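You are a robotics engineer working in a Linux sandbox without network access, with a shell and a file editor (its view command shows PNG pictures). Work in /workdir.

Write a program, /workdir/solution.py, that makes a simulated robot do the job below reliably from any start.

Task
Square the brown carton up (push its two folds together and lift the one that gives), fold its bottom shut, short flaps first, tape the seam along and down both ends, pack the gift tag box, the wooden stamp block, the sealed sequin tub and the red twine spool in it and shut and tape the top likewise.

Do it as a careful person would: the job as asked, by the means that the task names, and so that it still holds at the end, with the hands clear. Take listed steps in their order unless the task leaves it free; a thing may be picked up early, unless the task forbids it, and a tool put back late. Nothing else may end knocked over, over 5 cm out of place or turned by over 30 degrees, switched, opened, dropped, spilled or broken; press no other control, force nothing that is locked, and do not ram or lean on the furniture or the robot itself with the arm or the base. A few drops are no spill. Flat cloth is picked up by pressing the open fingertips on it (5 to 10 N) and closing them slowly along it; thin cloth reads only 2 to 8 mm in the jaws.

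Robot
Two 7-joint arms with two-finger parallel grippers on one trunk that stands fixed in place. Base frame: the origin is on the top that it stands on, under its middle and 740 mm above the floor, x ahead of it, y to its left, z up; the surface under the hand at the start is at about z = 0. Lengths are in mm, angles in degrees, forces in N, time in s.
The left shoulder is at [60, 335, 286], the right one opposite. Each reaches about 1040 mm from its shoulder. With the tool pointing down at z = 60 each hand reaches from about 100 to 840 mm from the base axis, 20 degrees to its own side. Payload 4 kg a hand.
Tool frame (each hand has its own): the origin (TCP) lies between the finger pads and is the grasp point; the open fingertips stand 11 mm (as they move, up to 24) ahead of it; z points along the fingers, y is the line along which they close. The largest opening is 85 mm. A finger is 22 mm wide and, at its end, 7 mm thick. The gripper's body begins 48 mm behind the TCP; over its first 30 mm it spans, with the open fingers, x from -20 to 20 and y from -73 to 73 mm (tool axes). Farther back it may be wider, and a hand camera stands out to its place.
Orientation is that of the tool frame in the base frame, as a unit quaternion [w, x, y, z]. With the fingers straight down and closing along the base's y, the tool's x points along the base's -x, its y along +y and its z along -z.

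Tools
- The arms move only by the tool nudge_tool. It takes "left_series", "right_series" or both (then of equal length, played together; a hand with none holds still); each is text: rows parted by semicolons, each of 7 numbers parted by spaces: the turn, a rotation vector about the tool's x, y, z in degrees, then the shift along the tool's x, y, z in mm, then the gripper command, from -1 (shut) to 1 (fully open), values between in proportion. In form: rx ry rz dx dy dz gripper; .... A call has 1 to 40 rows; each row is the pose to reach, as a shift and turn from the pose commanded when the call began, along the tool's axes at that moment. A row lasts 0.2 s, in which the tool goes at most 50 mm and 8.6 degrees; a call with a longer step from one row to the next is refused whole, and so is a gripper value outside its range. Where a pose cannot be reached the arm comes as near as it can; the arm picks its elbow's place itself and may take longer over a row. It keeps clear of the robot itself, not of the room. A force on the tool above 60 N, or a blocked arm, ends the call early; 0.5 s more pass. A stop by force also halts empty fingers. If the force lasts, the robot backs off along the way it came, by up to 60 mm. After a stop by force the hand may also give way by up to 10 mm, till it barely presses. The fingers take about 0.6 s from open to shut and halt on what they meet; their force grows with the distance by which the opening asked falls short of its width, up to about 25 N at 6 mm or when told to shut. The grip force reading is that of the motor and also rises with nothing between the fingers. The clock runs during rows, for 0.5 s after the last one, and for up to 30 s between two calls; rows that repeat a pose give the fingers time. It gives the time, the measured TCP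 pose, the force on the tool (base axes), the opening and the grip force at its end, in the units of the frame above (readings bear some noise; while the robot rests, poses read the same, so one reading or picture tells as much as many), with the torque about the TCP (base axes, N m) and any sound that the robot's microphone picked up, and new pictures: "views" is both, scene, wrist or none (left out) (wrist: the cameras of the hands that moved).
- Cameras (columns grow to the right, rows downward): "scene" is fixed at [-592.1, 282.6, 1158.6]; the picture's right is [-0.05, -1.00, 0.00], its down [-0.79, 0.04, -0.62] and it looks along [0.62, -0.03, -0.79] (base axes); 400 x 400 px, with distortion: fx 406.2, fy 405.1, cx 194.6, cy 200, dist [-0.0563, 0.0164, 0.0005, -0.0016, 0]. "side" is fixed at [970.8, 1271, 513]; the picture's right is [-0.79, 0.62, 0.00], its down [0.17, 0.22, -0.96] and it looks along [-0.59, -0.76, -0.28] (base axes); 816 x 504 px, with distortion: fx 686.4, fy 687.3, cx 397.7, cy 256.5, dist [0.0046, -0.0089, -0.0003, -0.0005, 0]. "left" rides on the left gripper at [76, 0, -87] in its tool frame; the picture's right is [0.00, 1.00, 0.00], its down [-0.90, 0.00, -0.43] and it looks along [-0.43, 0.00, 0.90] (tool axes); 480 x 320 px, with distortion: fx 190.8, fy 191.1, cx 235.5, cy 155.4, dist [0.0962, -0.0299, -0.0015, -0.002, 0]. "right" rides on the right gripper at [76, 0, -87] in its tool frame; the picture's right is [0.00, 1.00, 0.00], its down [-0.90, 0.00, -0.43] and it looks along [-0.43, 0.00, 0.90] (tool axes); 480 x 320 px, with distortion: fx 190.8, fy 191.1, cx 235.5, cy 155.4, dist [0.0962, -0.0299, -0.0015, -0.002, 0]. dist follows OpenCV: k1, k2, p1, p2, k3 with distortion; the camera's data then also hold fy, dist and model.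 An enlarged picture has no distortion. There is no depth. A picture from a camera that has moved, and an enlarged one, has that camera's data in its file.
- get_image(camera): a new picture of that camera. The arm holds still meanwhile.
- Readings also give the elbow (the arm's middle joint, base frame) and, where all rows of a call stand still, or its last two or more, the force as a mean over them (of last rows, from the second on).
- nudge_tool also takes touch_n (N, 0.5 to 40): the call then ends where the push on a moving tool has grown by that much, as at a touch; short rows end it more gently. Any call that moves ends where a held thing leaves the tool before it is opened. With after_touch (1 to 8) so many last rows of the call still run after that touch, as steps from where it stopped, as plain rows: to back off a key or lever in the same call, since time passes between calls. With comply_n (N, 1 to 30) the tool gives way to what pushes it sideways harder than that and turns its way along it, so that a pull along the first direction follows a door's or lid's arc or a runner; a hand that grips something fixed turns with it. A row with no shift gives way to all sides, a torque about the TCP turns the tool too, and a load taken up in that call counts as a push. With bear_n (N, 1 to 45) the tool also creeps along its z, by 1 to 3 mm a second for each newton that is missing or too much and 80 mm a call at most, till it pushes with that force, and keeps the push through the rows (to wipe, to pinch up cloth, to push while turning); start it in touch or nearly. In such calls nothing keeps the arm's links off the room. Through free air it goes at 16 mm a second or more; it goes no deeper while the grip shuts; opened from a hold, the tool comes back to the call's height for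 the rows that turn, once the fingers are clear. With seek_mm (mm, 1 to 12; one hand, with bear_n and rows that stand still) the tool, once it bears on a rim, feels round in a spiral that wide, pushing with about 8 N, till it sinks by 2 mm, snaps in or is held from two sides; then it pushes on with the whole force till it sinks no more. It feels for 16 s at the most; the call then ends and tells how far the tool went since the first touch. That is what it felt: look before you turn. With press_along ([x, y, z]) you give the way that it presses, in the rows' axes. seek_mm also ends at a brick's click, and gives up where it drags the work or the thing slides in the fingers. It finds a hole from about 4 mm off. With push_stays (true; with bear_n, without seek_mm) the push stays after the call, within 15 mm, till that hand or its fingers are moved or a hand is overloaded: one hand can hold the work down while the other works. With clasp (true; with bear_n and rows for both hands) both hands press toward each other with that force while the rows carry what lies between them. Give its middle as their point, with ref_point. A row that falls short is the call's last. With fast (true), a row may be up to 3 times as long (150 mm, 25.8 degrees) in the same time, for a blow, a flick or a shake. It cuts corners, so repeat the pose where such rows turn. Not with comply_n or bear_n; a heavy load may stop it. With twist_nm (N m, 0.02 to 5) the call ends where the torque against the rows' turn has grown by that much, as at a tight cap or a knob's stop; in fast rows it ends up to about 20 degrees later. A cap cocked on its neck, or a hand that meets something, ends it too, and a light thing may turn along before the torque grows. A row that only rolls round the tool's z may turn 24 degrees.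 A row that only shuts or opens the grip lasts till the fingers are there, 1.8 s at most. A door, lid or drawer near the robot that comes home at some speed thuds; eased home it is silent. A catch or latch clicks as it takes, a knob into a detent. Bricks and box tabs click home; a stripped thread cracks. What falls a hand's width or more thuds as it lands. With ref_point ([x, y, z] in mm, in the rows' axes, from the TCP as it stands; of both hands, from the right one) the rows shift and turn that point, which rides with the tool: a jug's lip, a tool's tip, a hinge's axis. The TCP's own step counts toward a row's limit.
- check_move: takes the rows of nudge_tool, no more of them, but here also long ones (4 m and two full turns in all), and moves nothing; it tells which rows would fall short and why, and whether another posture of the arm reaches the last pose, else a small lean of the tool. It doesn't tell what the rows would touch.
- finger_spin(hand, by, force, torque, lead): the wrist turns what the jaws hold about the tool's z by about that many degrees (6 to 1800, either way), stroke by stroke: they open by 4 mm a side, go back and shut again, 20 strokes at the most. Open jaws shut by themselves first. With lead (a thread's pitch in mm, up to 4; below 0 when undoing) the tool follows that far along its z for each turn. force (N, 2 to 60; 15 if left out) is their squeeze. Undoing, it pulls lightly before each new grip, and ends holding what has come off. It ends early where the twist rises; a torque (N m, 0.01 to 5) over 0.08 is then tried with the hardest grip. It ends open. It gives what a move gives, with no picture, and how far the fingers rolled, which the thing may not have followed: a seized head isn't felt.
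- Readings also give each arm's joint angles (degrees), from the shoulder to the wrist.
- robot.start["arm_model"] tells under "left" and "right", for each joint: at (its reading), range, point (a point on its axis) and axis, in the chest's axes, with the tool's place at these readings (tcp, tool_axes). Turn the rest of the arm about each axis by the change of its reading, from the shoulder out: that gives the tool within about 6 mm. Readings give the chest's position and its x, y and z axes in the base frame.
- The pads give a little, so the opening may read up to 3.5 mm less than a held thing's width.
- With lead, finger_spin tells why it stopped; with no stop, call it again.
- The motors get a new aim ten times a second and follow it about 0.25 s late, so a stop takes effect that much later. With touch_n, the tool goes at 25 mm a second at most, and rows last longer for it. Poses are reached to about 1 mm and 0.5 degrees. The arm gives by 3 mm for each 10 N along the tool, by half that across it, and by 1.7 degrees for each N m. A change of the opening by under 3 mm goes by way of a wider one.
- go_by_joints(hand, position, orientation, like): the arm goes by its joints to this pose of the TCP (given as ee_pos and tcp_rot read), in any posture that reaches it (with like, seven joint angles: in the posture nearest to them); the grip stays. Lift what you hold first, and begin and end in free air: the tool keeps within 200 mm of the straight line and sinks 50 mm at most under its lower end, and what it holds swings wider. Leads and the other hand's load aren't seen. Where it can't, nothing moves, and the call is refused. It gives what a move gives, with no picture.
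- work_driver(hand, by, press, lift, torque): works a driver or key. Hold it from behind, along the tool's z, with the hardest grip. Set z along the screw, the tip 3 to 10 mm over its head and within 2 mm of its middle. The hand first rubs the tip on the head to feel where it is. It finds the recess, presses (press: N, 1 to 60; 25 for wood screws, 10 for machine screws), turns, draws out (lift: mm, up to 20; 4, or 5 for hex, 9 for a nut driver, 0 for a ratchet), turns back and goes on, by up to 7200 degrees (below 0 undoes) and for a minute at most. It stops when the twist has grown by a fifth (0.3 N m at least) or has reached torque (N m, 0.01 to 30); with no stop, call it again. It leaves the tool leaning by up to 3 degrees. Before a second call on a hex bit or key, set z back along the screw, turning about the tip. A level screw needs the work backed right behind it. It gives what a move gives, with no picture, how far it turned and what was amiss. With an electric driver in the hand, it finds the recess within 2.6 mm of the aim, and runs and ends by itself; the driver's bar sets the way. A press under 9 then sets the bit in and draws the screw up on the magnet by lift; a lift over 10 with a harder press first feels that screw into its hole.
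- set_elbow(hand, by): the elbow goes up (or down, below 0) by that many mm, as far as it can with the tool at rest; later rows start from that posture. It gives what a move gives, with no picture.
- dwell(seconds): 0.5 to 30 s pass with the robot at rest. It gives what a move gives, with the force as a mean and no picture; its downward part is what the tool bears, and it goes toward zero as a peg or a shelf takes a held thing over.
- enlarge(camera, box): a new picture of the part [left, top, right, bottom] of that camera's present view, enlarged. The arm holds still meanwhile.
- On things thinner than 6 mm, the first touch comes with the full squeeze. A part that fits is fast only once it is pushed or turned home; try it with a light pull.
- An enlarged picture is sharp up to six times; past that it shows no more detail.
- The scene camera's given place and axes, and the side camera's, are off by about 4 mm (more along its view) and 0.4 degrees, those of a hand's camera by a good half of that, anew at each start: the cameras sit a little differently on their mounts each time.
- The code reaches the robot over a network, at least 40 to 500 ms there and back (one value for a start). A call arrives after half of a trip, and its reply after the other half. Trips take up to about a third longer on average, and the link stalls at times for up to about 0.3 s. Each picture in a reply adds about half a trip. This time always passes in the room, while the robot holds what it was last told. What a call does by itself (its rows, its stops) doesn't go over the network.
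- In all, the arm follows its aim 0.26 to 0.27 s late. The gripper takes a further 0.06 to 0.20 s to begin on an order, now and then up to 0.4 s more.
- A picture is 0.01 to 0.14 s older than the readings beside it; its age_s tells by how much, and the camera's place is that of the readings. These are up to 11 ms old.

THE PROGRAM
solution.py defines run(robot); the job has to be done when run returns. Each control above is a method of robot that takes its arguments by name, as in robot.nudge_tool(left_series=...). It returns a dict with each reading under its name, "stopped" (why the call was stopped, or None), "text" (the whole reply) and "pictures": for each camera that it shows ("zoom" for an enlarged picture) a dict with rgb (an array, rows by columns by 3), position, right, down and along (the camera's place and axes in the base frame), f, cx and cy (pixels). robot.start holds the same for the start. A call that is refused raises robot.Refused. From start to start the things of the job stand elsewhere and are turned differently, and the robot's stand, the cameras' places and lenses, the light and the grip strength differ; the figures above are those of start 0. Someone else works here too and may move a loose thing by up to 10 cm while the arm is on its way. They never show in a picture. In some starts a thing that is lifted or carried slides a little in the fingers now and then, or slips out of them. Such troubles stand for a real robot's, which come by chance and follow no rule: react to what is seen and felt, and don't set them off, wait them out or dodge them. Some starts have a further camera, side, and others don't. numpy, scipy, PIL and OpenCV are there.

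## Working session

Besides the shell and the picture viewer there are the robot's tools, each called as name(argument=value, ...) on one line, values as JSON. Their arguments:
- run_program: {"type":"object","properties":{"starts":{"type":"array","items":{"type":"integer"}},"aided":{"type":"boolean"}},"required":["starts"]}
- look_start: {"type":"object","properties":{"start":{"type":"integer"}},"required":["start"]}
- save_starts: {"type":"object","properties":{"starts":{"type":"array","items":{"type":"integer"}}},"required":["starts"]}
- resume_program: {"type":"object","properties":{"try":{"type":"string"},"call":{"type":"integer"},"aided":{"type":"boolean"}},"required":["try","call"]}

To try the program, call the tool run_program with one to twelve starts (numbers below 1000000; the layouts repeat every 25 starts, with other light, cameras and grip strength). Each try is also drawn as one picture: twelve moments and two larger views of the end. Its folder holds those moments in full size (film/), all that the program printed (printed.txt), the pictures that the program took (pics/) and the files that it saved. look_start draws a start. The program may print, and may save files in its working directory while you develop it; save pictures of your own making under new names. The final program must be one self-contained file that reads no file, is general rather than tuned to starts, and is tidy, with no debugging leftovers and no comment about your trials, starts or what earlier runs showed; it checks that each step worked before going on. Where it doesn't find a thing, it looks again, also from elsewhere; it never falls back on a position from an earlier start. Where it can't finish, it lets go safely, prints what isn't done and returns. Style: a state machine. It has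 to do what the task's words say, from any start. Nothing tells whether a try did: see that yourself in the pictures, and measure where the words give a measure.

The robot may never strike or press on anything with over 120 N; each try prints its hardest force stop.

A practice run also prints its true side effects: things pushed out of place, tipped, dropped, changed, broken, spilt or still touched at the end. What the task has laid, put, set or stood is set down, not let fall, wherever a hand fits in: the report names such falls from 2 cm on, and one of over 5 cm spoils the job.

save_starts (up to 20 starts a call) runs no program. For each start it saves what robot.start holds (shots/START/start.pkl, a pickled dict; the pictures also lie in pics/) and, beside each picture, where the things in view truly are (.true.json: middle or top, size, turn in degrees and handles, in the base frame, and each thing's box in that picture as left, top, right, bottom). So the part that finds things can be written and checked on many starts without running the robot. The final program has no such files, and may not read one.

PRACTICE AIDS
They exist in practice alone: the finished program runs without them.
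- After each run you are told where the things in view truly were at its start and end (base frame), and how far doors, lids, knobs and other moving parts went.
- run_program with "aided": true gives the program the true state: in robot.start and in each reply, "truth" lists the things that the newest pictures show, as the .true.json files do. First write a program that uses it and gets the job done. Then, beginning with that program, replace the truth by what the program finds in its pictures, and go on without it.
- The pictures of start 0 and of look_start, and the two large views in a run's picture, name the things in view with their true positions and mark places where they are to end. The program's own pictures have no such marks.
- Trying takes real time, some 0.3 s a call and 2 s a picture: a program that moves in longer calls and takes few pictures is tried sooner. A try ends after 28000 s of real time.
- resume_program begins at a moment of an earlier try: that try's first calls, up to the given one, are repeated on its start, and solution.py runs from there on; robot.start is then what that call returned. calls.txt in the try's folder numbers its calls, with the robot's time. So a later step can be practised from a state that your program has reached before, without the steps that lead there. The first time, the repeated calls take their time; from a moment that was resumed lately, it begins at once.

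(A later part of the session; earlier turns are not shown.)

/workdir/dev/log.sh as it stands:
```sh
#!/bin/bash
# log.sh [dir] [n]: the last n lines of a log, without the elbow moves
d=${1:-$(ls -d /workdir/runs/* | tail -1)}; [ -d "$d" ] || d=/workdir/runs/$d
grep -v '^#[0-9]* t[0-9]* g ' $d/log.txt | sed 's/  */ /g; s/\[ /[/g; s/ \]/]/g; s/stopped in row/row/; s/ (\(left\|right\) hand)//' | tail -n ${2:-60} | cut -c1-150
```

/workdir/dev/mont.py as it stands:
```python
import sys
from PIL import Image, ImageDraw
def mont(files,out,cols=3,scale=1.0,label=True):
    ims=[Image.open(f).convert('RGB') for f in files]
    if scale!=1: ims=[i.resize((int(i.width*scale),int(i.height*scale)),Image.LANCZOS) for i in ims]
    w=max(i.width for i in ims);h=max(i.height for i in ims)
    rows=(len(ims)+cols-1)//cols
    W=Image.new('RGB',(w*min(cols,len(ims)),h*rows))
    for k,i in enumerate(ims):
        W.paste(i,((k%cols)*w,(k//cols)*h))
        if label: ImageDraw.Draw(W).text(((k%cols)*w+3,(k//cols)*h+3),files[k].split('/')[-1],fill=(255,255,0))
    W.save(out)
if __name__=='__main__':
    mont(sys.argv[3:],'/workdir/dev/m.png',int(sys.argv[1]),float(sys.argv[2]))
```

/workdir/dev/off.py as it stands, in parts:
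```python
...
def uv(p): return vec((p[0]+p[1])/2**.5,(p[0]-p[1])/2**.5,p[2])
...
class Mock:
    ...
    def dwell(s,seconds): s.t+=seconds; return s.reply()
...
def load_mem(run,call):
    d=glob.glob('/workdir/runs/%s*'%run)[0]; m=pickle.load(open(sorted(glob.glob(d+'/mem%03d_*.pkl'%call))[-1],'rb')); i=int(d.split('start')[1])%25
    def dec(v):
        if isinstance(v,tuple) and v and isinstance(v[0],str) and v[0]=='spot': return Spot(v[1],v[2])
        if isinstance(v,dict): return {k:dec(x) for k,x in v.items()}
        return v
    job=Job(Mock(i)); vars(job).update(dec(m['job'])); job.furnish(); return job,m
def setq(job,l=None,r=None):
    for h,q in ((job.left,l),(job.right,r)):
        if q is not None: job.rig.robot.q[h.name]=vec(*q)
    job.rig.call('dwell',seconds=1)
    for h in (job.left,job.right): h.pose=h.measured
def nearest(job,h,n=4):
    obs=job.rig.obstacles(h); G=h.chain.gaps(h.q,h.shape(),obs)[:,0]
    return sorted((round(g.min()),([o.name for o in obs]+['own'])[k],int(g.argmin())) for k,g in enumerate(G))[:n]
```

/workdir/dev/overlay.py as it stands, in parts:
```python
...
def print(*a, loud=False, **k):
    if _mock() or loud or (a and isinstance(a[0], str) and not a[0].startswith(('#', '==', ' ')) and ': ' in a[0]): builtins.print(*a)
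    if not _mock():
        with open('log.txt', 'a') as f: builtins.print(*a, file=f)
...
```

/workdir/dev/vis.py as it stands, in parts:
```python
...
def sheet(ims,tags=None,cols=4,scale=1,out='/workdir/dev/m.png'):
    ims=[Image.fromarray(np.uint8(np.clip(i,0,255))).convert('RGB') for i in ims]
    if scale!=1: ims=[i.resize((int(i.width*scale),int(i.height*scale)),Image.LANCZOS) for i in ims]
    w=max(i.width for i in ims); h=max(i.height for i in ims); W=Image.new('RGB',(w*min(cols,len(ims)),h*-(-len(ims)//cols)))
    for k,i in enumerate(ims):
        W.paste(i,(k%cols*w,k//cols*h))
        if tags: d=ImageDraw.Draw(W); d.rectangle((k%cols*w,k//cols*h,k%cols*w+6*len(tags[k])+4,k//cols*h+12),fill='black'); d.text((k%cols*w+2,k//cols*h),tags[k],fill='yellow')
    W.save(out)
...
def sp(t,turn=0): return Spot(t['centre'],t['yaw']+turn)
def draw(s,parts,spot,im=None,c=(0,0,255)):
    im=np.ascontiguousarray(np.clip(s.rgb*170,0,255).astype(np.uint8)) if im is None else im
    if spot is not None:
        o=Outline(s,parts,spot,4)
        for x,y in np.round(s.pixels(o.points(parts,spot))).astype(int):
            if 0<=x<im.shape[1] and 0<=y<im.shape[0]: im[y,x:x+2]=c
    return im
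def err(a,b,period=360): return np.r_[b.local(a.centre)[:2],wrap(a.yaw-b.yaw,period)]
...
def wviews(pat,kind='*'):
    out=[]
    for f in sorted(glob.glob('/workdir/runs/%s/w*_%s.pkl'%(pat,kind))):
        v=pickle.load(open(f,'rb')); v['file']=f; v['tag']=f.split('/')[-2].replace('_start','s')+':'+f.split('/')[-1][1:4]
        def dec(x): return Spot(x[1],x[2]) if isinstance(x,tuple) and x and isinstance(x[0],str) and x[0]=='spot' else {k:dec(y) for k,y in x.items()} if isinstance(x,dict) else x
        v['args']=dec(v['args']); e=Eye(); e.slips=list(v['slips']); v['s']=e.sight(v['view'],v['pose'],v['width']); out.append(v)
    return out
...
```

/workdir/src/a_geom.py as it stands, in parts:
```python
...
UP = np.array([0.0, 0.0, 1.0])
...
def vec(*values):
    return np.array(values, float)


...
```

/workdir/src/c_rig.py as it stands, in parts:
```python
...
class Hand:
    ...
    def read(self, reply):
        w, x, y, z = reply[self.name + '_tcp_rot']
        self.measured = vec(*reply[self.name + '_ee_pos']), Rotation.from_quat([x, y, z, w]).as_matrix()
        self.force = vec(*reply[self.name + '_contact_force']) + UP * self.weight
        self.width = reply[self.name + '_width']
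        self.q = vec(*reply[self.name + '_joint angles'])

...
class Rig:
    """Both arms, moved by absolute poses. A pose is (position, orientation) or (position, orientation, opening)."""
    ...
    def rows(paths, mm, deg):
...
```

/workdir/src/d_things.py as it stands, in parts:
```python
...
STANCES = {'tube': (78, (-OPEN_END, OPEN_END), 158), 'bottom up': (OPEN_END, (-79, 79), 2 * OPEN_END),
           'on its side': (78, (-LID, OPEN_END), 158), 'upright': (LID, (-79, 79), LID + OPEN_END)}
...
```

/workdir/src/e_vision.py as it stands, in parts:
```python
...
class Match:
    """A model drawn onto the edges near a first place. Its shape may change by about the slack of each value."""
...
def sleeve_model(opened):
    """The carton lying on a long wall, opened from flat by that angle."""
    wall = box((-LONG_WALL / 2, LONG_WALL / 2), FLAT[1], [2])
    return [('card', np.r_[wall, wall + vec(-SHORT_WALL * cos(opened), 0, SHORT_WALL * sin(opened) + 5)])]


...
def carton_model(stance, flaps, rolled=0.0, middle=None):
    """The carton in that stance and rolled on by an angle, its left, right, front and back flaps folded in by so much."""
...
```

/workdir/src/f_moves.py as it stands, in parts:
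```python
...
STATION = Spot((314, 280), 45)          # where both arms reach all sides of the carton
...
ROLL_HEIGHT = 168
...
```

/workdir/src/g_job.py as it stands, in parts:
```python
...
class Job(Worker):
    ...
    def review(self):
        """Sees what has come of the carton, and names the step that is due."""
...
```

```bash
cd /workdir; cat > dev/sum.sh <<'E'
#!/bin/bash
# sum.sh run : the log without moves
for r in "$@"; do grep -v '^#' /workdir/runs/$r/log.txt | grep -v 'truth:' | sed 's/  */ /g; s/\[ /[/g; s/ \]/]/g; s/ at call /@/; s/, t [0-9]* cpu [0-9]*//; s/^ seen//; s/share //; s/== review@[0-9]*//; s/'"'"'rip'"'"', /r/g' | tr '\n' ' ' | sed 's/== /\n/g' | cut -c1-${W:-330}; echo; done
E
chmod +x dev/sum.sh; dev/sum.sh 067_start104; grep -o 'cpu [0-9]*' runs/067_start104/log.txt | tail -1
```

```text
survey@0  bench [860.7 -261.4] yaw 45.0 0.42 n 50   
shift_leaflet@9 board 3.1 [-0.4 0.4 0.7] board 3.1 [-0.4 -0.2 -0.4]  leaflet [172.4 220.] yaw 44.9 0.86 n 244 err [0.6 1.3 -0.1]  
seek_gun@25  tape gun [-194.1 -124.8] yaw -38.5 0.92 n 96 err [0.8 -1.9 0.5]  
clear_tray@31  tray [542.7 -23.9] yaw 38.7 0.89 n 113 err [5.2 1.4 -0.3] clear_tray: the fingers land on something beside the rim 
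recover@39  leaflet [172.6 220.1] yaw 44.8 0.86 n 246 err [0.8 1.2 -0.2]  
clear_tray@46  tray [543.4 -23.8] yaw 38.9 0.95 n 113 err [4.4 1.4 -0.1] 
clear_tray@63  tray [499.7 277.9] yaw 39.0 0.92 n 111 err [4.3 1.9 -0.] 
place_flat@65  carton [215.6 -50.] yaw 56.3 [1.4] 0.79 n 119 err [1.5 0.9 -0.7] 
place_flat@84  carton [497.8 -26.7] yaw 47.3 [2.1] 0.94 n 145 err [1.4 1.2 -0.7] 
place_flat@96  carton [576.6 -21.6] yaw 45.9 [2.2] 1.00 n 155 err [-0.4 0.4 -0.1] 
square_up@99 
check_square@120  carton [440.2 -16.2] yaw 45.9 [90.4] 0.83 n 123 err [-2.5 -0.8 -0.1] opened 90.36996686547768 
roll@131 tilt None spin 156 squeeze 9.286741132976896   carton bottom up [418.3 32.9] yaw 45.0 [0.6 0.9 0.3 0.3] 0.83 n 126 err [0.4 2.4 0.] 
fold_short@150   carton bottom up [416.4 34.4] yaw 42.8 [80.3 81.4 0.5 0.3] 0.80 n 138 err [0.1 0.9 -2.2] 
fold_long@159   carton bottom up [416.4 41.5] yaw 41.1 [74.1 78.5 59.2 58.8] 0.93 n 210 err [-0.4 0.6 0.1] 
take_gun@190  tape gun [-193.4 -123.4] yaw -38.4 0.88 n 131 err [2.4 -1.3 0.6] 
hold_seam@204  carton bottom up [415.2 42.9] yaw 41.9 [81. 79.8 53. 59.1] 0.86 n 159 err [-1.5 -0.8 0.9] tilt 0 
tape@219 wall -122.66559798359111 -113.1966143214189 top -0.9714285714285609 [rrrr'rip'] far 104.94608907804931 [rrrrrrrrrr'rip'] [rrrrrrrrrrrr'snap'] 
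put_gun_down@248 
check_tape@255  carton bottom up [413.3 35.6] yaw 42.3 [78.6 79.3 89.5 89.7] 0.86 n 186 err [-0.7 -1.2 -0.7] taped 1 [np.True_, np.True_] taped -1 [np.True_, np.True_]   carton bottom up [414.3 34.] yaw 42.4 [74.9 76.8 89.6 89.4] 0.88 n 206 err [0.2 0.4 -0.6] 
roll@269 tilt None spin 156 squeeze 8.285534251194543   carton on its side [422.2 34.8] yaw 44.4 [0.8 1.2 0. 0.4] 0.98 n 163 err [2.6 0.6 -0.6] 
roll@291 tilt None spin 156 squeeze 10.254634678087777   carton upright [420.1 31.3] yaw 45.0 [0.1 0.7 0. 0.9] 0.90 n 136 err [-1.6 1.3 -0.] 
pick@308  gift tag box [495.2 366.] yaw 42.1 1.00 n 64 err [0.4 0.4 0.1] width 52.9 
stow@320 set True 2.1000000000000014   carton upright [420.2 32.3] yaw 45.2 [0.6 0.5 1.3 1.3] 0.89 n 109 err [-1.5 0.3 0.2] 
pick@333  wooden stamp block [528.9 188.8] yaw 38.7 1.00 n 42 err [0.9 -1.3 0.7] width 52.0 
stow@341 set True -0.7000000000000028   carton upright [420.2 32.1] yaw 45.2 [0.6 0.6 1.3 1.3] 0.89 n 110 err [-1.5 0.5 0.2] 
pick@350  sealed sequin tub [463.8 196.7] yaw 39.3 0.82 n 27 err [0.9 -0.4 0.3] width 43.0 
stow@358 set True 0.0   carton upright [421.6 32.6] yaw 45.2 [0.2 0.8 1.2 1.2] 0.90 n 114 err [-0.1 -0. 0.2] 
pick@365  red twine spool [495.9 280.4] yaw 39.5 0.67 n 43 err [1.6 0.5 0.5] width 44.8 
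stow@374 set True -0.8999999999999986   carton upright [421. 32.4] yaw 45.2 [0. 0.8 1.2 1.2] 0.90 n 112 err [-0.7 0.2 0.2] 
fold_short@381   carton upright [421.9 33.3] yaw 45.4 [80.9 80.6 0.8 0.9] 0.87 n 150 err [0.9 0. 0.4] 
fold_long@390   carton upright [423.9 39.5] yaw 42.6 [81.4 77.5 52.6 59.4] 0.88 n 188 err [1. 0.2 0.6] 
take_gun@420  tape gun [-195.1 -125.2] yaw -38.4 0.79 n 119 err [2.7 -1. 0.6] 
hold_seam@428  carton upright [418.4 42.] yaw 42.3 [78.7 76.3 53.3 53.9] 0.92 n 170 err [-4.3 -2.6 0.3] tilt 0 
tape@438 wall -115.41252953283703 -107.24902782897134 top 0.48571428571428044 [rrrr'rip'] far 114.68702717468967 [rrrrrrrrrrr'rip'] [rrrrrrrrrrrrr'snap'] 
put_gun_down@466 
check_tape@473  carton upright [423.3 40.8] yaw 42.9 [78.1 77. 89.5 89.4] 0.87 n 206 err [-0.1 -1.9 0.9] taped 1 [np.True_, np.True_] taped -1 [np.True_, np.True_]  
return_gun@484 
make_way@484  carton upright [424.3 39.1] yaw 42.6 [74.3 76.7 89.3 89.8] 0.87 n 204 err [0.9 -0.2 0.6] 
make_way@495  carton upright [304. -19.5] yaw 42.5 [77.2 77.6 89.2 89.9] 0.86 n 196 err [0.7 0.5 0.5] 
make_way@508  carton upright [283.7 -18.9] yaw 42.6 [77. 77.6 89.3 89.9] 0.86 n 197 err [0.2 1.2 0.6] 
return_tray@512  tray [500.1 277.5] yaw 38.8 0.80 n 96 err [4. 1.4 -0.2] 
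return_tray@523  tray [545.2 -20.7] yaw 38.2 0.80 n 95 err [4.1 1.6 -0.8] 
finish@526 The carton is packed, shut and taped. 
over@528, t 1380 finish 

cpu 149
```

View /workdir/runs/067_start104/film.png

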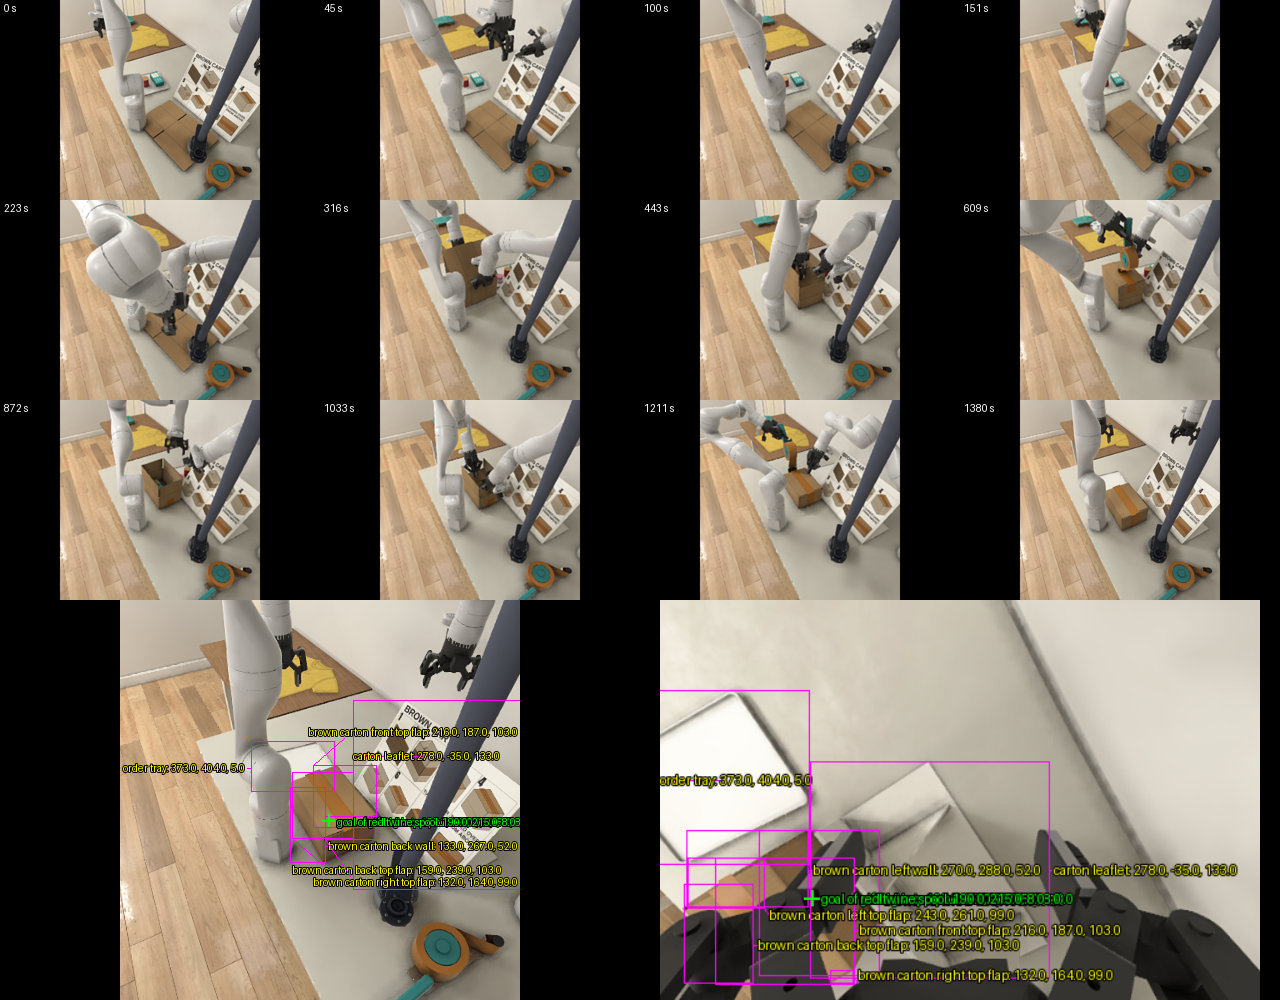

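```bash
cd /workdir; show(){ awk "/^#$2 /,/^#$3 /" runs/$1/log.txt | sed 's/  */ /g; s/\[ /[/g; s/ \]/]/g; s/stopped in row/row/' | cut -c1-${4:-190}; }; echo 104; show 067_start104 36 39; echo 113;  dev/sum.sh 067_start113 | tail -9; dev/log.sh 067_start113 24; grep -h 'out of reach,' runs/067_start113/log.txt | cut -c80-330;  echo 100; dev/sum.sh 067_start100 | tail -9; dev/log.sh 067_start100 34
```

```text
104
#36 t100 n l [558.9 -161.5 140.] F [0.4 1.1 0.3] w24 [-71 16 -39 128 17 40 -18] 
#37 t102 g l [557.5 -161.1 139.] F [-0.1 -0.6 0.1] w24 [-81 20 -53 128 25 42 -28] 
#38 t103 n l [557.1 -160. 100.5] F [-0.1 -0.8 0.1] w24 [-74 26 -45 132 32 34 -34] 
#39 t106 n l [558.8 -162.8 45.9] F [-1. 0. 3.1] w24 [-63 32 -32 135 46 23 -46] row 2 (left hand): touch
113
place_flat@43  carton [416.5 0.5] yaw 44.1 [2.2] 0.99 n 156 err [2.1 3.8 0.1] 
square_up@46 square_up: a pose is out of reach 
recover@49  leaflet [223.7 238.6] yaw 45.2 0.87 n 244 err [3.8 1.1 0.2]  
clear_tray@56  tray [757. -103.3] yaw 45.2 0.91 n 109 err [-1. 0.1 0.2] 
place_flat@59  carton [417.2 0.8] yaw 44.2 [1.7] 0.95 n 149 err [2.7 3.5 0.2] 
square_up@61 square_up: go_by_joints was refused: it found no way there; nothing moved 
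recover@63 
over@64, t 166 recover 

#48 t139 n l [550.8 3.4 153.1] F [0.1 0.1 -0.9] w42 [45 35 80 122 -41 59 13] 
#49 t141 n r [487.3 215.3 319.4] F [-0.2 0.2 -1.2] w42 [-104 -36 -136 69 -21 51 -4] right hand out of reach, approached as far as the arm can: row 3 (
square_up: a pose is out of reach
== recover at call 49, t 141 cpu 21
 truth: carton [414, 4, 2] yaw -136 tilt 0, left wall=2
#51 t143 n r [485.5 212.7 317.8] F [0.1 0.9 -1.] w42 [-104 -37 -136 69 -21 52 -4] right hand out of reach, approached as far as the arm can: row 1 (ro
#52 t145 n l [682.1 -26.6 291.3] F [-0.1 0.4 0.6] w42 [43 19 92 111 -39 56 16] 
#53 t148 n r [279.6 161.6 377.8] F [-0.6 -0.4 -0.3] w85 [-102 -21 -148 70 -9 85 66] 
#55 t151 n r [221. 154.6 400.8] F [-0.6 1.1 -0.3] w85 [-90 -21 -129 69 -16 97 92] 
 seen leaflet [223.7 238.6] yaw 45.2 share 0.87 n 244 err [3.8 1.1 0.2]
== review at call 56, t 151 cpu 24
== clear_tray at call 56, t 151 cpu 24
#57 t156 n l [772.9 -102.6 302.8] F [-0.6 -0.7 -0.1] w85 [0 40 71 72 -37 92 14] 
 seen tray [757. -103.3] yaw 45.2 share 0.91 n 109 err [-1. 0.1 0.2]
== place_flat at call 59, t 157 cpu 26
#60 t163 n l [376.4 -3.6 302.1] F [0.1 0.9 0.5] w85 [100 40 136 120 -26 91 -7] 
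 seen carton [417.2 0.8] yaw 44.2 [1.7] share 0.95 n 149 err [2.7 3.5 0.2]
 truth: carton [414, 4, 2] yaw -136 tilt 0, left wall=2
== square_up at call 61, t 163 cpu 27
#62 t166 n l [552.9 4. 151.] F [0.1 -0.4 0.5] w42 [43 36 79 121 -42 60 14] 
square_up: go_by_joints was refused: it found no way there; nothing moved
== recover at call 63, t 166 cpu 27
 truth: carton [414, 4, 2] yaw -136 tilt 0, left wall=2
== over at call 64, t 166 recover
21   51   -4]  right hand out of reach, approached as far as the arm can: row 3 (row 3: the arm would meet the other arm; short by 38.0 mm and 7.0 degrees)
21   52   -4]  right hand out of reach, approached as far as the arm can: row 1 (row 1: the arm would meet the other arm; short by 39.0 mm and 6.0 degrees)
100
square_up@54 
check_square@72  carton [475. 9.3] yaw 46.9 [55.3] 0.76 n 103 err [76.3 2.2 -0.1] opened 55.34318547597442 
square_up@86 square_up: no free way for the right arm 
recover@88  leaflet [264.2 278.8] yaw 35.5 0.89 n 255 err [0.4 0.6 -0.5]  
clear_tray@93  tray [764.3 -87.5] yaw 44.2 0.96 n 115 err [-5.7 -2.4 0.2] 
place_flat@96  carton [457.4 -10.] yaw 46.7 [-1.7] 0.72 n 118 err [59.4 22.1 -0.3] place_flat: stopped in row 2 (right hand): the force on the tool passed its limit at 82 N (the readings are from after the stop) 
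recover@101 
over@102, t 261 recover 

== check_square at call 72, t 201 cpu 26
#73 t203 n l [529.8 29.3 240.9] F [-0.5 0.1 -0.9] w85 [25 39 68 95 -34 101 0] 
#75 t206 n l [413. 21.7 284.8] F [-0.1 -0.3 0.7] w85 [44 3 42 110 -8 80 -48] 
#77 t210 n l [378.2 14.7 300.7] F [0.3 0.1 0.1] w85 [30 -10 9 117 2 73 -69] 
#79 t214 n l [646.2 -16.4 378.4] F [0.8 -0.3 0.4] w85 [11 -6 28 104 5 56 -66] 
#81 t217 n r [379.5 14.9 302.5] F [1.3 0. -0.1] w85 [-104 -51 -145 32 -27 102 -11] 
#83 t220 n r [441.6 188.6 331.9] F [0.1 0. 0.3] w85 [-116 -48 -140 33 -26 98 -6] 
#84 t223 n l [356.8 -22.8 369.1] F [0.2 0.1 0.1] w85 [13 -18 -4 109 -1 88 -154] 
 seen carton [475. 9.3] yaw 46.9 [55.3] share 0.76 n 103 err [76.3 2.2 -0.1]
 truth: carton [399, 14, 2] yaw -133 tilt 0, left wall=89.8
opened 55.34318547597442
== square_up at call 86, t 224 cpu 30
#87 t230 n l [611.1 3.7 153.7] F [0.4 0.1 0.8] w42 [-25 25 -12 107 4 52 -35] 
square_up: no free way for the right arm
== recover at call 88, t 231 cpu 31
 truth: carton [399, 14, 2] yaw -133 tilt 0, left wall=89.8
#90 t234 n r [431.1 240.3 324.3] F [-1. -0.3 0.] w85 [-121 -49 -139 34 -27 101 -3] 
#91 t237 n l [274.1 119.9 385.7] F [-0.1 0.1 0.4] w85 [-36 -24 -49 103 -26 80 -145] 
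 seen leaflet [264.2 278.8] yaw 35.5 share 0.89 n 255 err [0.4 0.6 -0.5]
== review at call 93, t 238 cpu 33
== clear_tray at call 93, t 238 cpu 33
#94 t244 n l [764. -108. 300.] F [0.5 -1.2 -1.2] w85 [-56 30 -35 72 17 82 -112] 
 seen tray [764.3 -87.5] yaw 44.2 share 0.96 n 115 err [-5.7 -2.4 0.2]
== place_flat at call 96, t 245 cpu 36
#97 t251 n l [416. -9.5 300.6] F [0.4 -0.7 -1.2] w85 [-37 -12 -35 116 -6 74 -130] 
 seen carton [457.4 -10.] yaw 46.7 [-1.7] share 0.72 n 118 err [59.4 22.1 -0.3]
 truth: carton [399, 14, 2] yaw -133 tilt 0, left wall=89.8
#99 t257 n l [566.9 75.7 363.3] F [0.4 0.4 0.] w85 [-39 0 -31 99 -7 65 -135] 
#100 t260 n r [410.1 3. 160.2] F [6.6 16.4 38.4] w85 [-101 -57 -145 46 -29 82 -8] 
#101 t261 n r [419. -1.3 159.1] F [0.9 2.9 4.8] w85 [-101 -57 -145 47 -31 79 -8] row 2: the force on the tool passed its limit at 82 N (the readings a
place_flat: row 2: the force on the tool passed its limit at 82 N (the readings are from after the stop)
== recover at call 101, t 261 cpu 41
 truth: carton [392, -29, 2] yaw -128 tilt 0, back T=21.4, left T=-2.5, left wall=103.1
== over at call 102, t 261 recover
```

```bash
cd /workdir; cat > /tmp/b.py <<'E'
exec(open('/workdir/dev/vis.py').read())
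V=wviews('067_start100','check_square')+wviews('067_start100','place_flat')[-1:]; ims=[]
for v in V:
    t=v['all']['brown carton']; g=sp(t,180); m=Match(v['s'],sleeve_model,g,[89.8],[12]); print(v['tag'],v['hand'],uv(v['pose'][0]),m.share,m.count,m.doubt,m.shape,err(v['args']['carton'],g)); ims.append(draw(v['s'],sleeve_model(89.8),g))
ims.append(np.array(Image.open(glob.glob('/workdir/runs/067_start104/s*trouble.png')[0]).resize((480,320))))
sheet(ims,[v['tag'] for v in V]+['104'],3)
job,m=load_mem('067_start113',49)
setq(job,(45,35,80,122,-41,59,13),(-104,-36,-136,69,-21,51,-4)); print(nearest(job,job.right),nearest(job,job.left))
setq(job,(89,19,1,69,-12,83,52),(-149,-26,0,126,-36,88,91)); print(nearest(job,job.right),nearest(job,job.left))
job,m=load_mem('067_start104',39); setq(job,(-63,32,-32,135,46,23,-46)); job.left.width=24; print(nearest(job,job.left),job.items.keys(), job.left.chain.limits)
E
python3 /tmp/b.py
```

```text
067s100:078 left [378.2  14.7 300.7] 0.9454545454545454 104 [11.4 12.1  0.3  6.5] [94.3] [19.4  0.7  0.5]
067s100:082 right [379.5  14.9 302.5] 0.9369369369369369 104 [12.5 13.3  0.4  6.8] [84.] [19.4  0.7  0.5]
067s100:086 left [357.2 -22.3 369.1] 0.9407407407407408 127 [15.3 16.3  0.3  8.5] [88.5] [19.4  0.7  0.5]
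067s100:098 left [416.   -9.5 300.6] 0.946969696969697 125 [16.9 17.8  0.2  9.4] [89.7] [76.3  2.2 -0.1]
[(-7, 'other arm', 15), (72, 'leaflet', 28), (93, 'shelf', 10), (148, 'mast', 9)] [(-7, 'other arm', 10), (140, 'bench', 28), (173, 'shelf', 10), (176, 'wooden stamp block', 32)]
[(16, 'shelf', 9), (20, 'wall', 30), (39, 'other arm', 3), (60, 'wall', 23)] [(39, 'other arm', 32), (78, 'shelf', 16), (103, 'mast', 30), (121, 'head', 15)]
[(15, 'wooden stamp block', 28), (17, 'sealed sequin tub', 30), (25, 'bench', 32), (68, 'red twine spool', 30)] dict_keys(['gift tag box', 'wooden stamp block', 'sealed sequin tub', 'red twine spool']) [[-175.  175.]
 [-126.  126.]
 [-175.  175.]
 [   2.  145.]
 [-175.  175.]
 [-117.  117.]
 [-175.  175.]]
```

View /workdir/dev/m.png

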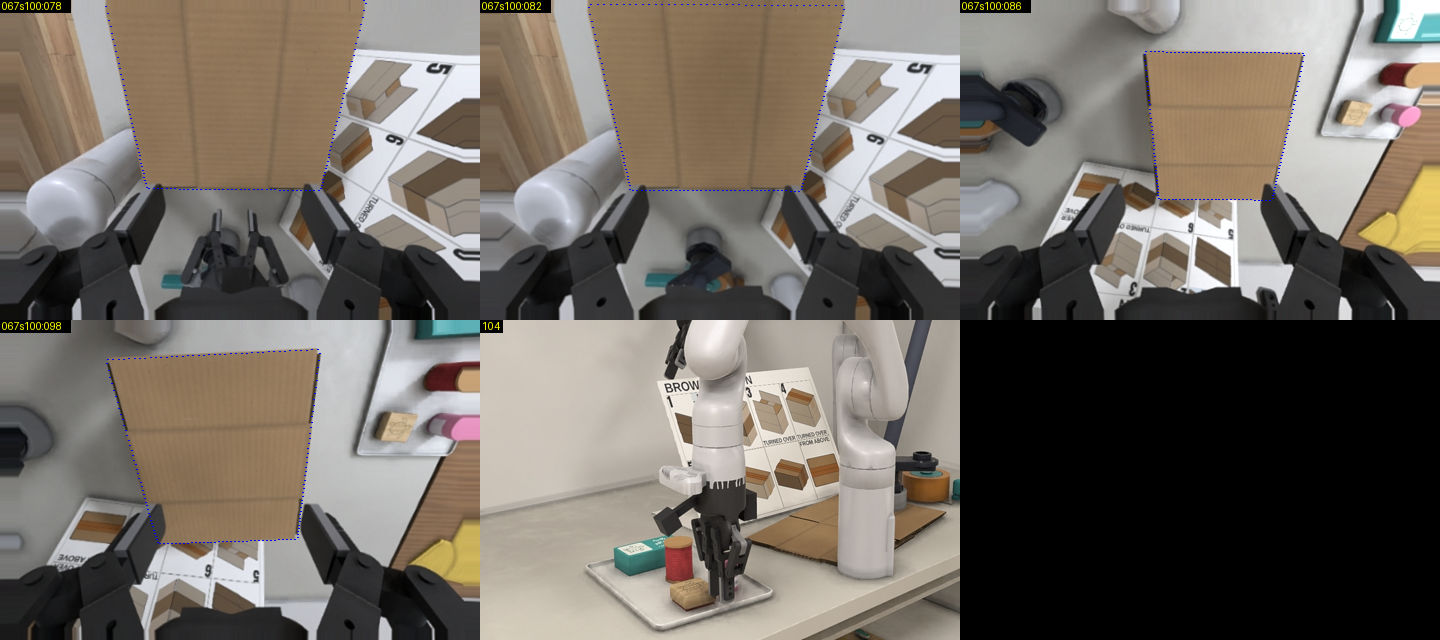

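```bash
cd /workdir; W=200 dev/sum.sh 067_start111 | tail -19; dev/log.sh 067_start111 12; grep -B8 'place_flat: no free' runs/067_start111/log.txt | cut -c1-150; grep 'held thing' runs/067_start111/log.txt | cut -c80-400; python3 dev/mont.py 2 1 runs/067_start111/s*trouble.png
```

```text
survey@0  bench [855.1 -257.7] yaw 45.3 0.45 n 53   
seek_gun@8  tape gun [-200.5 -121.5] yaw -43.9 0.91 n 96 err [1.5 -2.5 0.1]  
clear_tray@16  tray [603.9 90.8] yaw 28.7 0.82 n 77 err [3.7 -5.2 -0.3] 
clear_tray@29  tray [657.6 238.7] yaw 28.5 0.85 n 99 err [4.7 3.9 -0.5] 
place_flat@31  carton [243. -19.9] yaw 60.3 [1.7] 0.90 n 128 err [-1. -0.4 0.3] place_flat: no free way for the right arm 
recover@39  leaflet [185.6 260.8] yaw 45.8 0.81 n 215 err [1.8 0.8 -0.2]  
clear_tray@57  tray [658. 238.7] yaw 28.6 0.80 n 94 err [4.4 3.9 -0.4] 
place_flat@59  carton [244.4 -20.4] yaw 60.1 [1.8] 0.90 n 122 err [0.4 -0.2 0.1] 
place_flat@73  carton [414.5 13.4] yaw 46.4 [2.9] 0.94 n 139 err [0.8 -0. -0.6] 
square_up@76 
check_square@94  carton [410.9 9.4] yaw 46.4 [79.3] 0.70 n 117 err [27.1 3.1 -0.6] opened 79.34285513105495 
roll@96 tilt None spin 156 squeeze 10.138060424510474   carton bottom up [419.9 38.1] yaw 47.1 [0.3 0.1 -0.2 2.] 0.65 n 80 err [2.3 -1.9 0.1] 
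fold_short@115   carton bottom up [416.8 36.4] yaw 46.2 [80. 81.6 0.6 0.9] 0.89 n 149 err [0.7 0.3 0.2] 
fold_long@124   carton bottom up [417.2 43.3] yaw 43.5 [78.6 77.6 56.3 59.9] 0.96 n 208 err [-0.5 0.5 0.5] 
take_gun@156  tape gun [-197.8 -120.7] yaw -44.0 0.88 n 130 err [2.4 0.1 0.] 
hold_seam@170  carton bottom up [414.2 45.1] yaw 43.6 [80.6 79.2 52.5 57.3] 0.89 n 174 err [-3.4 -1.4 0.6] tilt 0 hold_seam: the load slipped out of the fingers 
recover@177 
over@178, t 418 recover 

== hold_seam at call 170, t 396 cpu 58
#171 t398 n r [347.5 63.2 397.1] F [0.5 -0.1 0.6] w85 [-91 -43 -101 49 124 -104 52] 
#173 t401 n r [366.5 62.7 458.5] F [-0.6 -0.8 0.3] w85 [-98 -39 -118 35 136 -104 18] 
 seen carton bottom up [414.2 45.1] yaw 43.6 [80.6 79.2 52.5 57.3] share 0.89 n 174 err [-3.4 -1.4 0.6]
 truth: carton [419, -33, 127] yaw -137 tilt 90, back B=53.2, back T=1.8, front B=52.3, left B=87.9, left wall=90.8, right B=87.8
tilt 0
#176 t407 n r [405.8 197.8 400.6] F [-0.4 0.3 0.6] w85 [-109 -43 -126 35 151 -102 21] 
#177 t418 n l [125.9 27.8 332.2] F [0.8 0.4 3.9] w0 [-1 -70 -44 124 -30 66 -156] heard: thud | row 34: the held thing left the tool heard: thud | stop
hold_seam: the load slipped out of the fingers
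== recover at call 177, t 418 cpu 64
 truth: carton [419, -33, 127] yaw -137 tilt 90, back B=53.2, front B=52.3, left B=87.9, left wall=90.8, right B=87.8
== over at call 178, t 418 recover
#33 t93 g l [506.5 194.5 363.8] F [-0.8  0.1 -0.5] w85 [  12   18   15   78  -23   88 -119]  
#34 t95 n l [270.5  88.  386.3] F [-0.1  0.9  0.9] w85 [  25  -10   -1  103  -17   83 -144]  
#35 t97 g l [270.1  87.7 384.2] F [-0.3 -0.1  0.2] w85 [   2  -10  -20  103  -21   84 -138]  
#36 t98 n l [192.8 -20.4 299.2] F [-0.1 -0.6  0.6] w85 [   4  -24  -41  120  -16   80 -158]  
#37 t100 g l [190.4 -19.5 301.1] F [ 0.7 -0.4 -0.5] w85 [  -8  -29  -44  119  -20   83 -149]  
    seen carton  [243.  -19.9] yaw 60.3 [1.7] share 0.90 n 128 err [-1.  -0.4  0.3]
    truth: carton [244, -21, 2] yaw -120 tilt 0, left wall=2
#39 t104 n l [  52.8 -135.   309.5] F [ 0.1 -0.4 -0.4] w85 [  11  -43  -44  118  -36   97 -151]  
place_flat: no free way for the right arm
  66 -156]  heard: thud | stopped in row 34 (left hand): the held thing left the tool heard: thud | stopped in row 34 (left hand): the held thing left the tool; the commanded pose is now the measured one
```

View /workdir/dev/m.png

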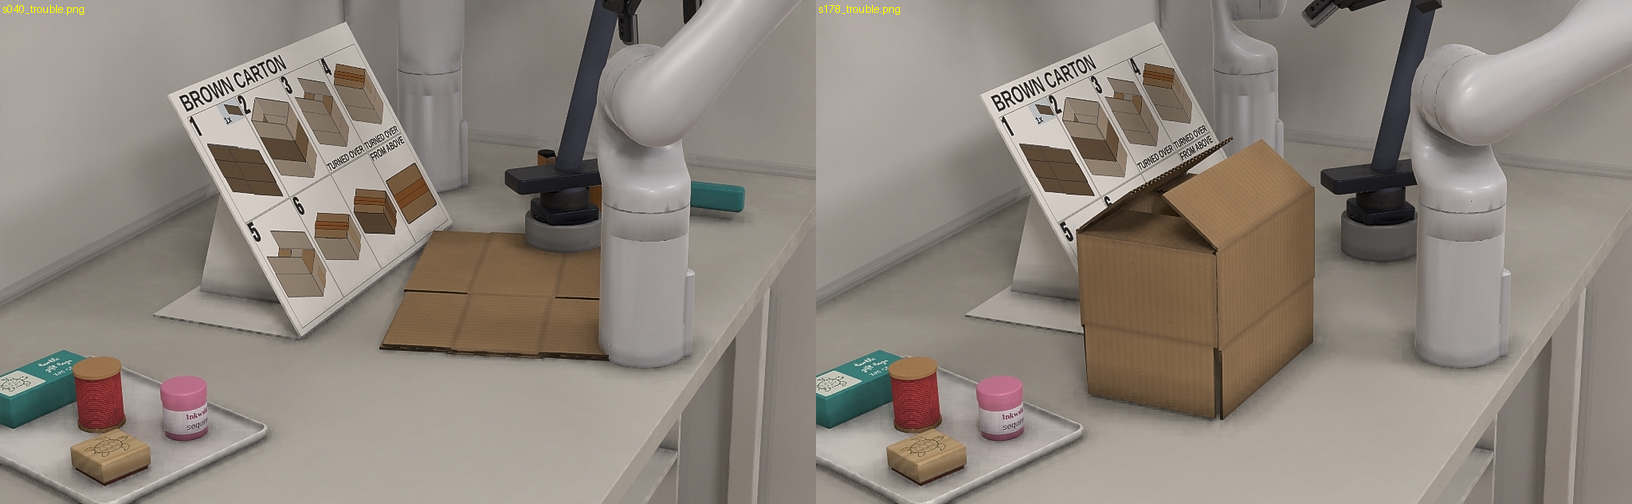

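```bash
cd /workdir; grep -n '^#1[67][0-9] ' runs/067_start111/log.txt | sed -n 1,12p | cut -c1-140; cat > dev/x1.py <<'E'

def SETUP(job):
    _play = Rig.play
    def play(self, rows, options):
        if job.left in rows and len(rows[job.left]) > 4:
            r = _play(self, {h: s[:4] for h, s in rows.items()}, options)
            t = self.robot.dwell(seconds=.5); R = job.left.measured[1]
            print('  torque', np.round(vec(*t['left_ft_torque']) @ R * 10, 1), 'g', -UP @ R, t['left_width'], t['left_finger_force'])
            return r
        return _play(self, rows, options)
    Rig.play = play
E
python3 dev/build.py tries=1 from=067_start111:170 extra=dev/x1.py stop=tape
```

```text
207:#160 t376 g l [351.6  45.3 565. ] F [-0.6 -0.4 -0.3] w85 [ -5 -41  11 110 -41  73 -18]  
208:#161 t379 n l [ -82.7 -150.3  479.5] F [ 0.4 -0.9 -0.2] w85 [  8 -84 -15 100 -55  95 -21]  
209:#162 t383 g l [ -81.5 -148.2  478.5] F [0.  0.4 0.5] w85 [ 44 -56 -58 100  -6  62 -71]  
210:#163 t385 n l [-197.3 -122.   221.9] F [-0.6 -0.3  0.2] w85 [ 11 -68 -93  88 -21  66 -72]  
211:#164 t386 g l [-200.  -122.1  221.1] F [-0.1 -0.1  0.4] w85 [   9  -59 -106   88   -7   62  -84]  
213:#166 t388 n l [-198.6  -90.4  138.1] F [-0.6  0.7  0.5] w52 [   5  -66 -111   94  -10   51  -85]  
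214:#167 t389 n l [-195.   -90.7   81.4] F [-0.9  0.4 -0.9] w52 [   4  -71 -114   95  -14   46  -87]  
215:#168 t392 n l [-196.7  -89.7   31.9] F [ 0.6 -0.8  0.7] w52 [   3  -76 -117   95  -18   44  -89]  
216:#169 t393 n l [-196.7  -89.9   32. ] F [-0.2  0.4 -0.5] w22 [   3  -76 -117   95  -18   43  -89]  
217:#170 t396 n l [-201.7  -91.6  193.1] F [-0.6  0.4 -0.1] w22 [   5  -60 -108   91   -7   56  -83]  
219:#171 t398 n r [347.5  63.2 397.1] F [ 0.5 -0.1  0.6] w85 [ -91  -43 -101   49  124 -104   52]  
220:#172 t400 g r [347.3  64.5 398. ] F [ 0.4 -0.4 -0.6] w85 [ -95  -38 -121   49  139  -98   46]  
runs/067_start111/mem170_hold_seam.pkl
```

resume_program(try="067_start111", call=170, aided=true)

```text
start 111: the program ran to its end; ended at 441 s after 29 calls; force stops 0; side effects: order tray was pushed out of place; order box back bottom is still touched; order box front bottom is still touched; tape gun is still touched; picture: runs/068_start111/film.png
truly, at the start (base frame, mm): brown carton middle [158.0, 187.0, 2.0], turned -120.0 degrees; gift tag box middle [540.0, 281.0, 20.0], turned -148.0 degrees; brown carton inside top [119.0, 209.0, 79.0], turned -120.0 degrees; wooden stamp block middle [498.0, 452.0, 16.0], turned -155.0 degrees; sealed sequin tub middle [419.0, 403.0, 29.0], turned -151.0 degrees; red twine spool middle [491.0, 351.0, 34.0], turned 29.0 degrees; carton leaflet middle [315.0, -55.0, 133.0], turned -134.0 degrees; order tray middle [497.0, 360.0, 5.0], turned -151.0 degrees; brown carton back top flap middle [161.0, 13.0, 11.0], turned to -0.0 degrees (shut 90.0, open 0.0)
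truly, at the end (base frame, mm): brown carton middle [266.0, 326.0, 126.0], turned -136.0 degrees; gift tag box middle [680.0, 224.0, 20.0], turned -148.0 degrees; brown carton inside top [319.0, 271.0, 171.0], turned -136.0 degrees; wooden stamp block middle [637.0, 394.0, 16.0], turned -155.0 degrees; sealed sequin tub middle [558.0, 345.0, 29.0], turned -151.0 degrees; red twine spool middle [630.0, 293.0, 34.0], turned 29.0 degrees; brown carton left bottom flap middle [369.0, 322.0, 173.0], turned to 90.0 degrees (shut 90.0, open 0.0); brown carton back bottom flap middle [341.0, 239.0, 177.0], turned to 90.3 degrees (shut 90.0, open 0.0); brown carton front bottom flap middle [292.0, 299.0, 178.0], turned to 88.7 degrees (shut 90.0, open 0.0); teal tape gun middle [129.0, 73.0, 281.0], turned 44.0 degrees; brown carton left wall middle [397.0, 347.0, 126.0], turned to 87.4 degrees (shut 90.0, open 0.0); brown carton back wall middle [368.0, 212.0, 126.0], turned to 92.6 degrees (shut 90.0, open 0.0); brown carton right bottom flap middle [265.0, 217.0, 173.0], turned to 90.0 degrees (shut 90.0, open 0.0); brown carton left top flap middle [397.0, 347.0, 41.0], turned to -0.0 degrees (shut 90.0, open 0.0); brown carton right wall middle [237.0, 191.0, 126.0], turned to 87.4 degrees (shut 90.0, open 0.0); brown carton back top flap middle [370.0, 210.0, 38.0], turned to -2.8 degrees (shut 90.0, open 0.0)
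truly, parts that move: brown carton back top flap turns from 90 (shut) to 0 (open) degrees: -0 at the start, -2.8 to 2.1 on the way, -2.8 at the end; brown carton left top flap turns from 90 (shut) to 0 (open) degrees: 0 at the start, 0 to 0 on the way, -0 at the end; brown carton left wall turns from 90 (shut) to 0 (open) degrees: 2 at the start, 2 to 135.1 on the way, 87.4 at the end; brown carton back wall turns from 90 (shut) to 0 (open) degrees: 178 at the start, 45 to 178 on the way, 92.6 at the end; brown carton left bottom flap turns from 90 (shut) to 0 (open) degrees: 0 at the start, 0 to 139.3 on the way, 90 at the end; brown carton front top flap turns from 90 (shut) to 0 (open) degrees: 0 at the start, -0.4 to 1 on the way, 0.8 at the end; brown carton front bottom flap turns from 90 (shut) to 0 (open) degrees: 0 at the start, 0 to 90.3 on the way, 88.7 at the end; brown carton back bottom flap turns from 90 (shut) to 0 (open) degrees: 0 at the start, 0 to 90.3 on the way, 90.3 at the end
== over at call 192, t 441 tape
```

```bash
cd /workdir; grep -E '^#.* l |torque' runs/068_start111/log.txt | sed 's/  */ /g; s/\[ /[/g; s/ \]/]/g' | paste - - | cut -c1-170; ls runs/068_start111/film | head -20
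```

```text
#177 t410 n l [-214.9 -207.7 276.9] F [-0.1 -1.3 0.8] w22 [27 -66 -92 91 -10 57 -105] 	 torque [1. -3.4 -1.8] g [-0.7 -0.5 0.5] 22.5 27.1
#178 t413 n l [-189.6 -361.3 353.4] F [-1.3 -0.6 0.] w22 [48 -71 -80 91 -12 56 -120] 	#179 t415 g l [-193.3 -358.4 354.7] F [0.4 -0.6 -0.2] w22 [46 -78 -72 91 -24 59 -110
#180 t416 n l [-137.2 -444.8 401.3] F [-0.9 -0.6 0.7] w22 [58 -80 -62 92 -29 60 -120] 	 torque [2.4 -1.3 -2.5] g [-0.3 -0.9 0.3] 22.5 27.4
#181 t419 n l [-109.9 -334.7 368.8] F [0.4 0.6 1.1] w22 [52 -72 -60 98 -31 70 -127] 	 torque [2. -1.7 -1.9] g [-0. -0.8 0.6] 22.5 28.1
#182 t421 n l [-68.8 -258.7 366.3] F [0. 0.1 -0.2] w22 [44 -62 -54 100 -32 81 -135] 	 torque [1.3 -1.2 -1.] g [0.2 -0.6 0.8] 22.5 27.7
#183 t424 n l [-24.4 -195.9 399.5] F [0.4 0.2 -0.7] w22 [36 -52 -46 99 -31 92 -145] 	 torque [0.3 -1.5 -0.4] g [0.3 -0.3 0.9] 22.5 27.7
#184 t426 n l [27.2 -136.8 416.1] F [0. -0.3 -1.9] w22 [27 -44 -38 100 -30 98 -155] 	 torque [-1. -1.3 0.] g [0.3 -0.1 1.] 22.5 27.4
#185 t428 n l [57.7 -34.5 366.4] F [-1.3 1.1 0.3] w22 [8 -58 -41 111 -30 83 -156] 	 torque [0.2 -0.8 -0.3] g [0.4 -0.3 0.8] 22.5 27.4
#186 t431 n l [130.5 35.1 343.3] F [-0.9 0.1 0.3] w22 [-7 -72 -43 120 -31 70 -156] 	#187 t432 g l [128.3 36.6 342.5] F [0.4 0. -0.9] w22 [-12 -76 -38 120 -36 75 -148] 
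00_0s.png
01_34s.png
02_70s.png
03_91s.png
04_116s.png
05_138s.png
06_179s.png
07_209s.png
08_253s.png
09_307s.png
10_379s.png
11_441s.png
```

```bash
cd /workdir; cat > /tmp/b.py <<'E'
exec(open('/workdir/dev/vis.py').read())
V=wviews('067_start10[46]','roll'); ims=[]; tags=[]
S=list(STANCES)
for v in V:
    t=v['truth'].get('brown carton'); st=S[S.index(v['args']['stance'])+1]
    print(v['tag'],v['hand'],st,t and (uv(t['centre']),t['tilt'],t['yaw']),[(n[13:],uv(x['centre'])) for n,x in v['truth'].items() if 'wall' in n or 'inside' in n][:3])
    ims.append(draw(v['s'],carton_model(st,(0,)*4,0,ROLL_HEIGHT),STATION)); tags.append(v['tag']+v['hand']+st)
sheet(ims[:6],tags,3)
E
python3 /tmp/b.py | cut -c1-230
```

```text
Traceback (most recent call last):
  File "/tmp/b.py", line 6, in <module>
    print(v['tag'],v['hand'],st,t and (uv(t['centre']),t['tilt'],t['yaw']),[(n[13:],uv(x['centre'])) for n,x in v['truth'].items() if 'wall' in n or 'inside' in n][:3])
                                                                                       ~^^^^^^^^^^
KeyError: 'centre'
```

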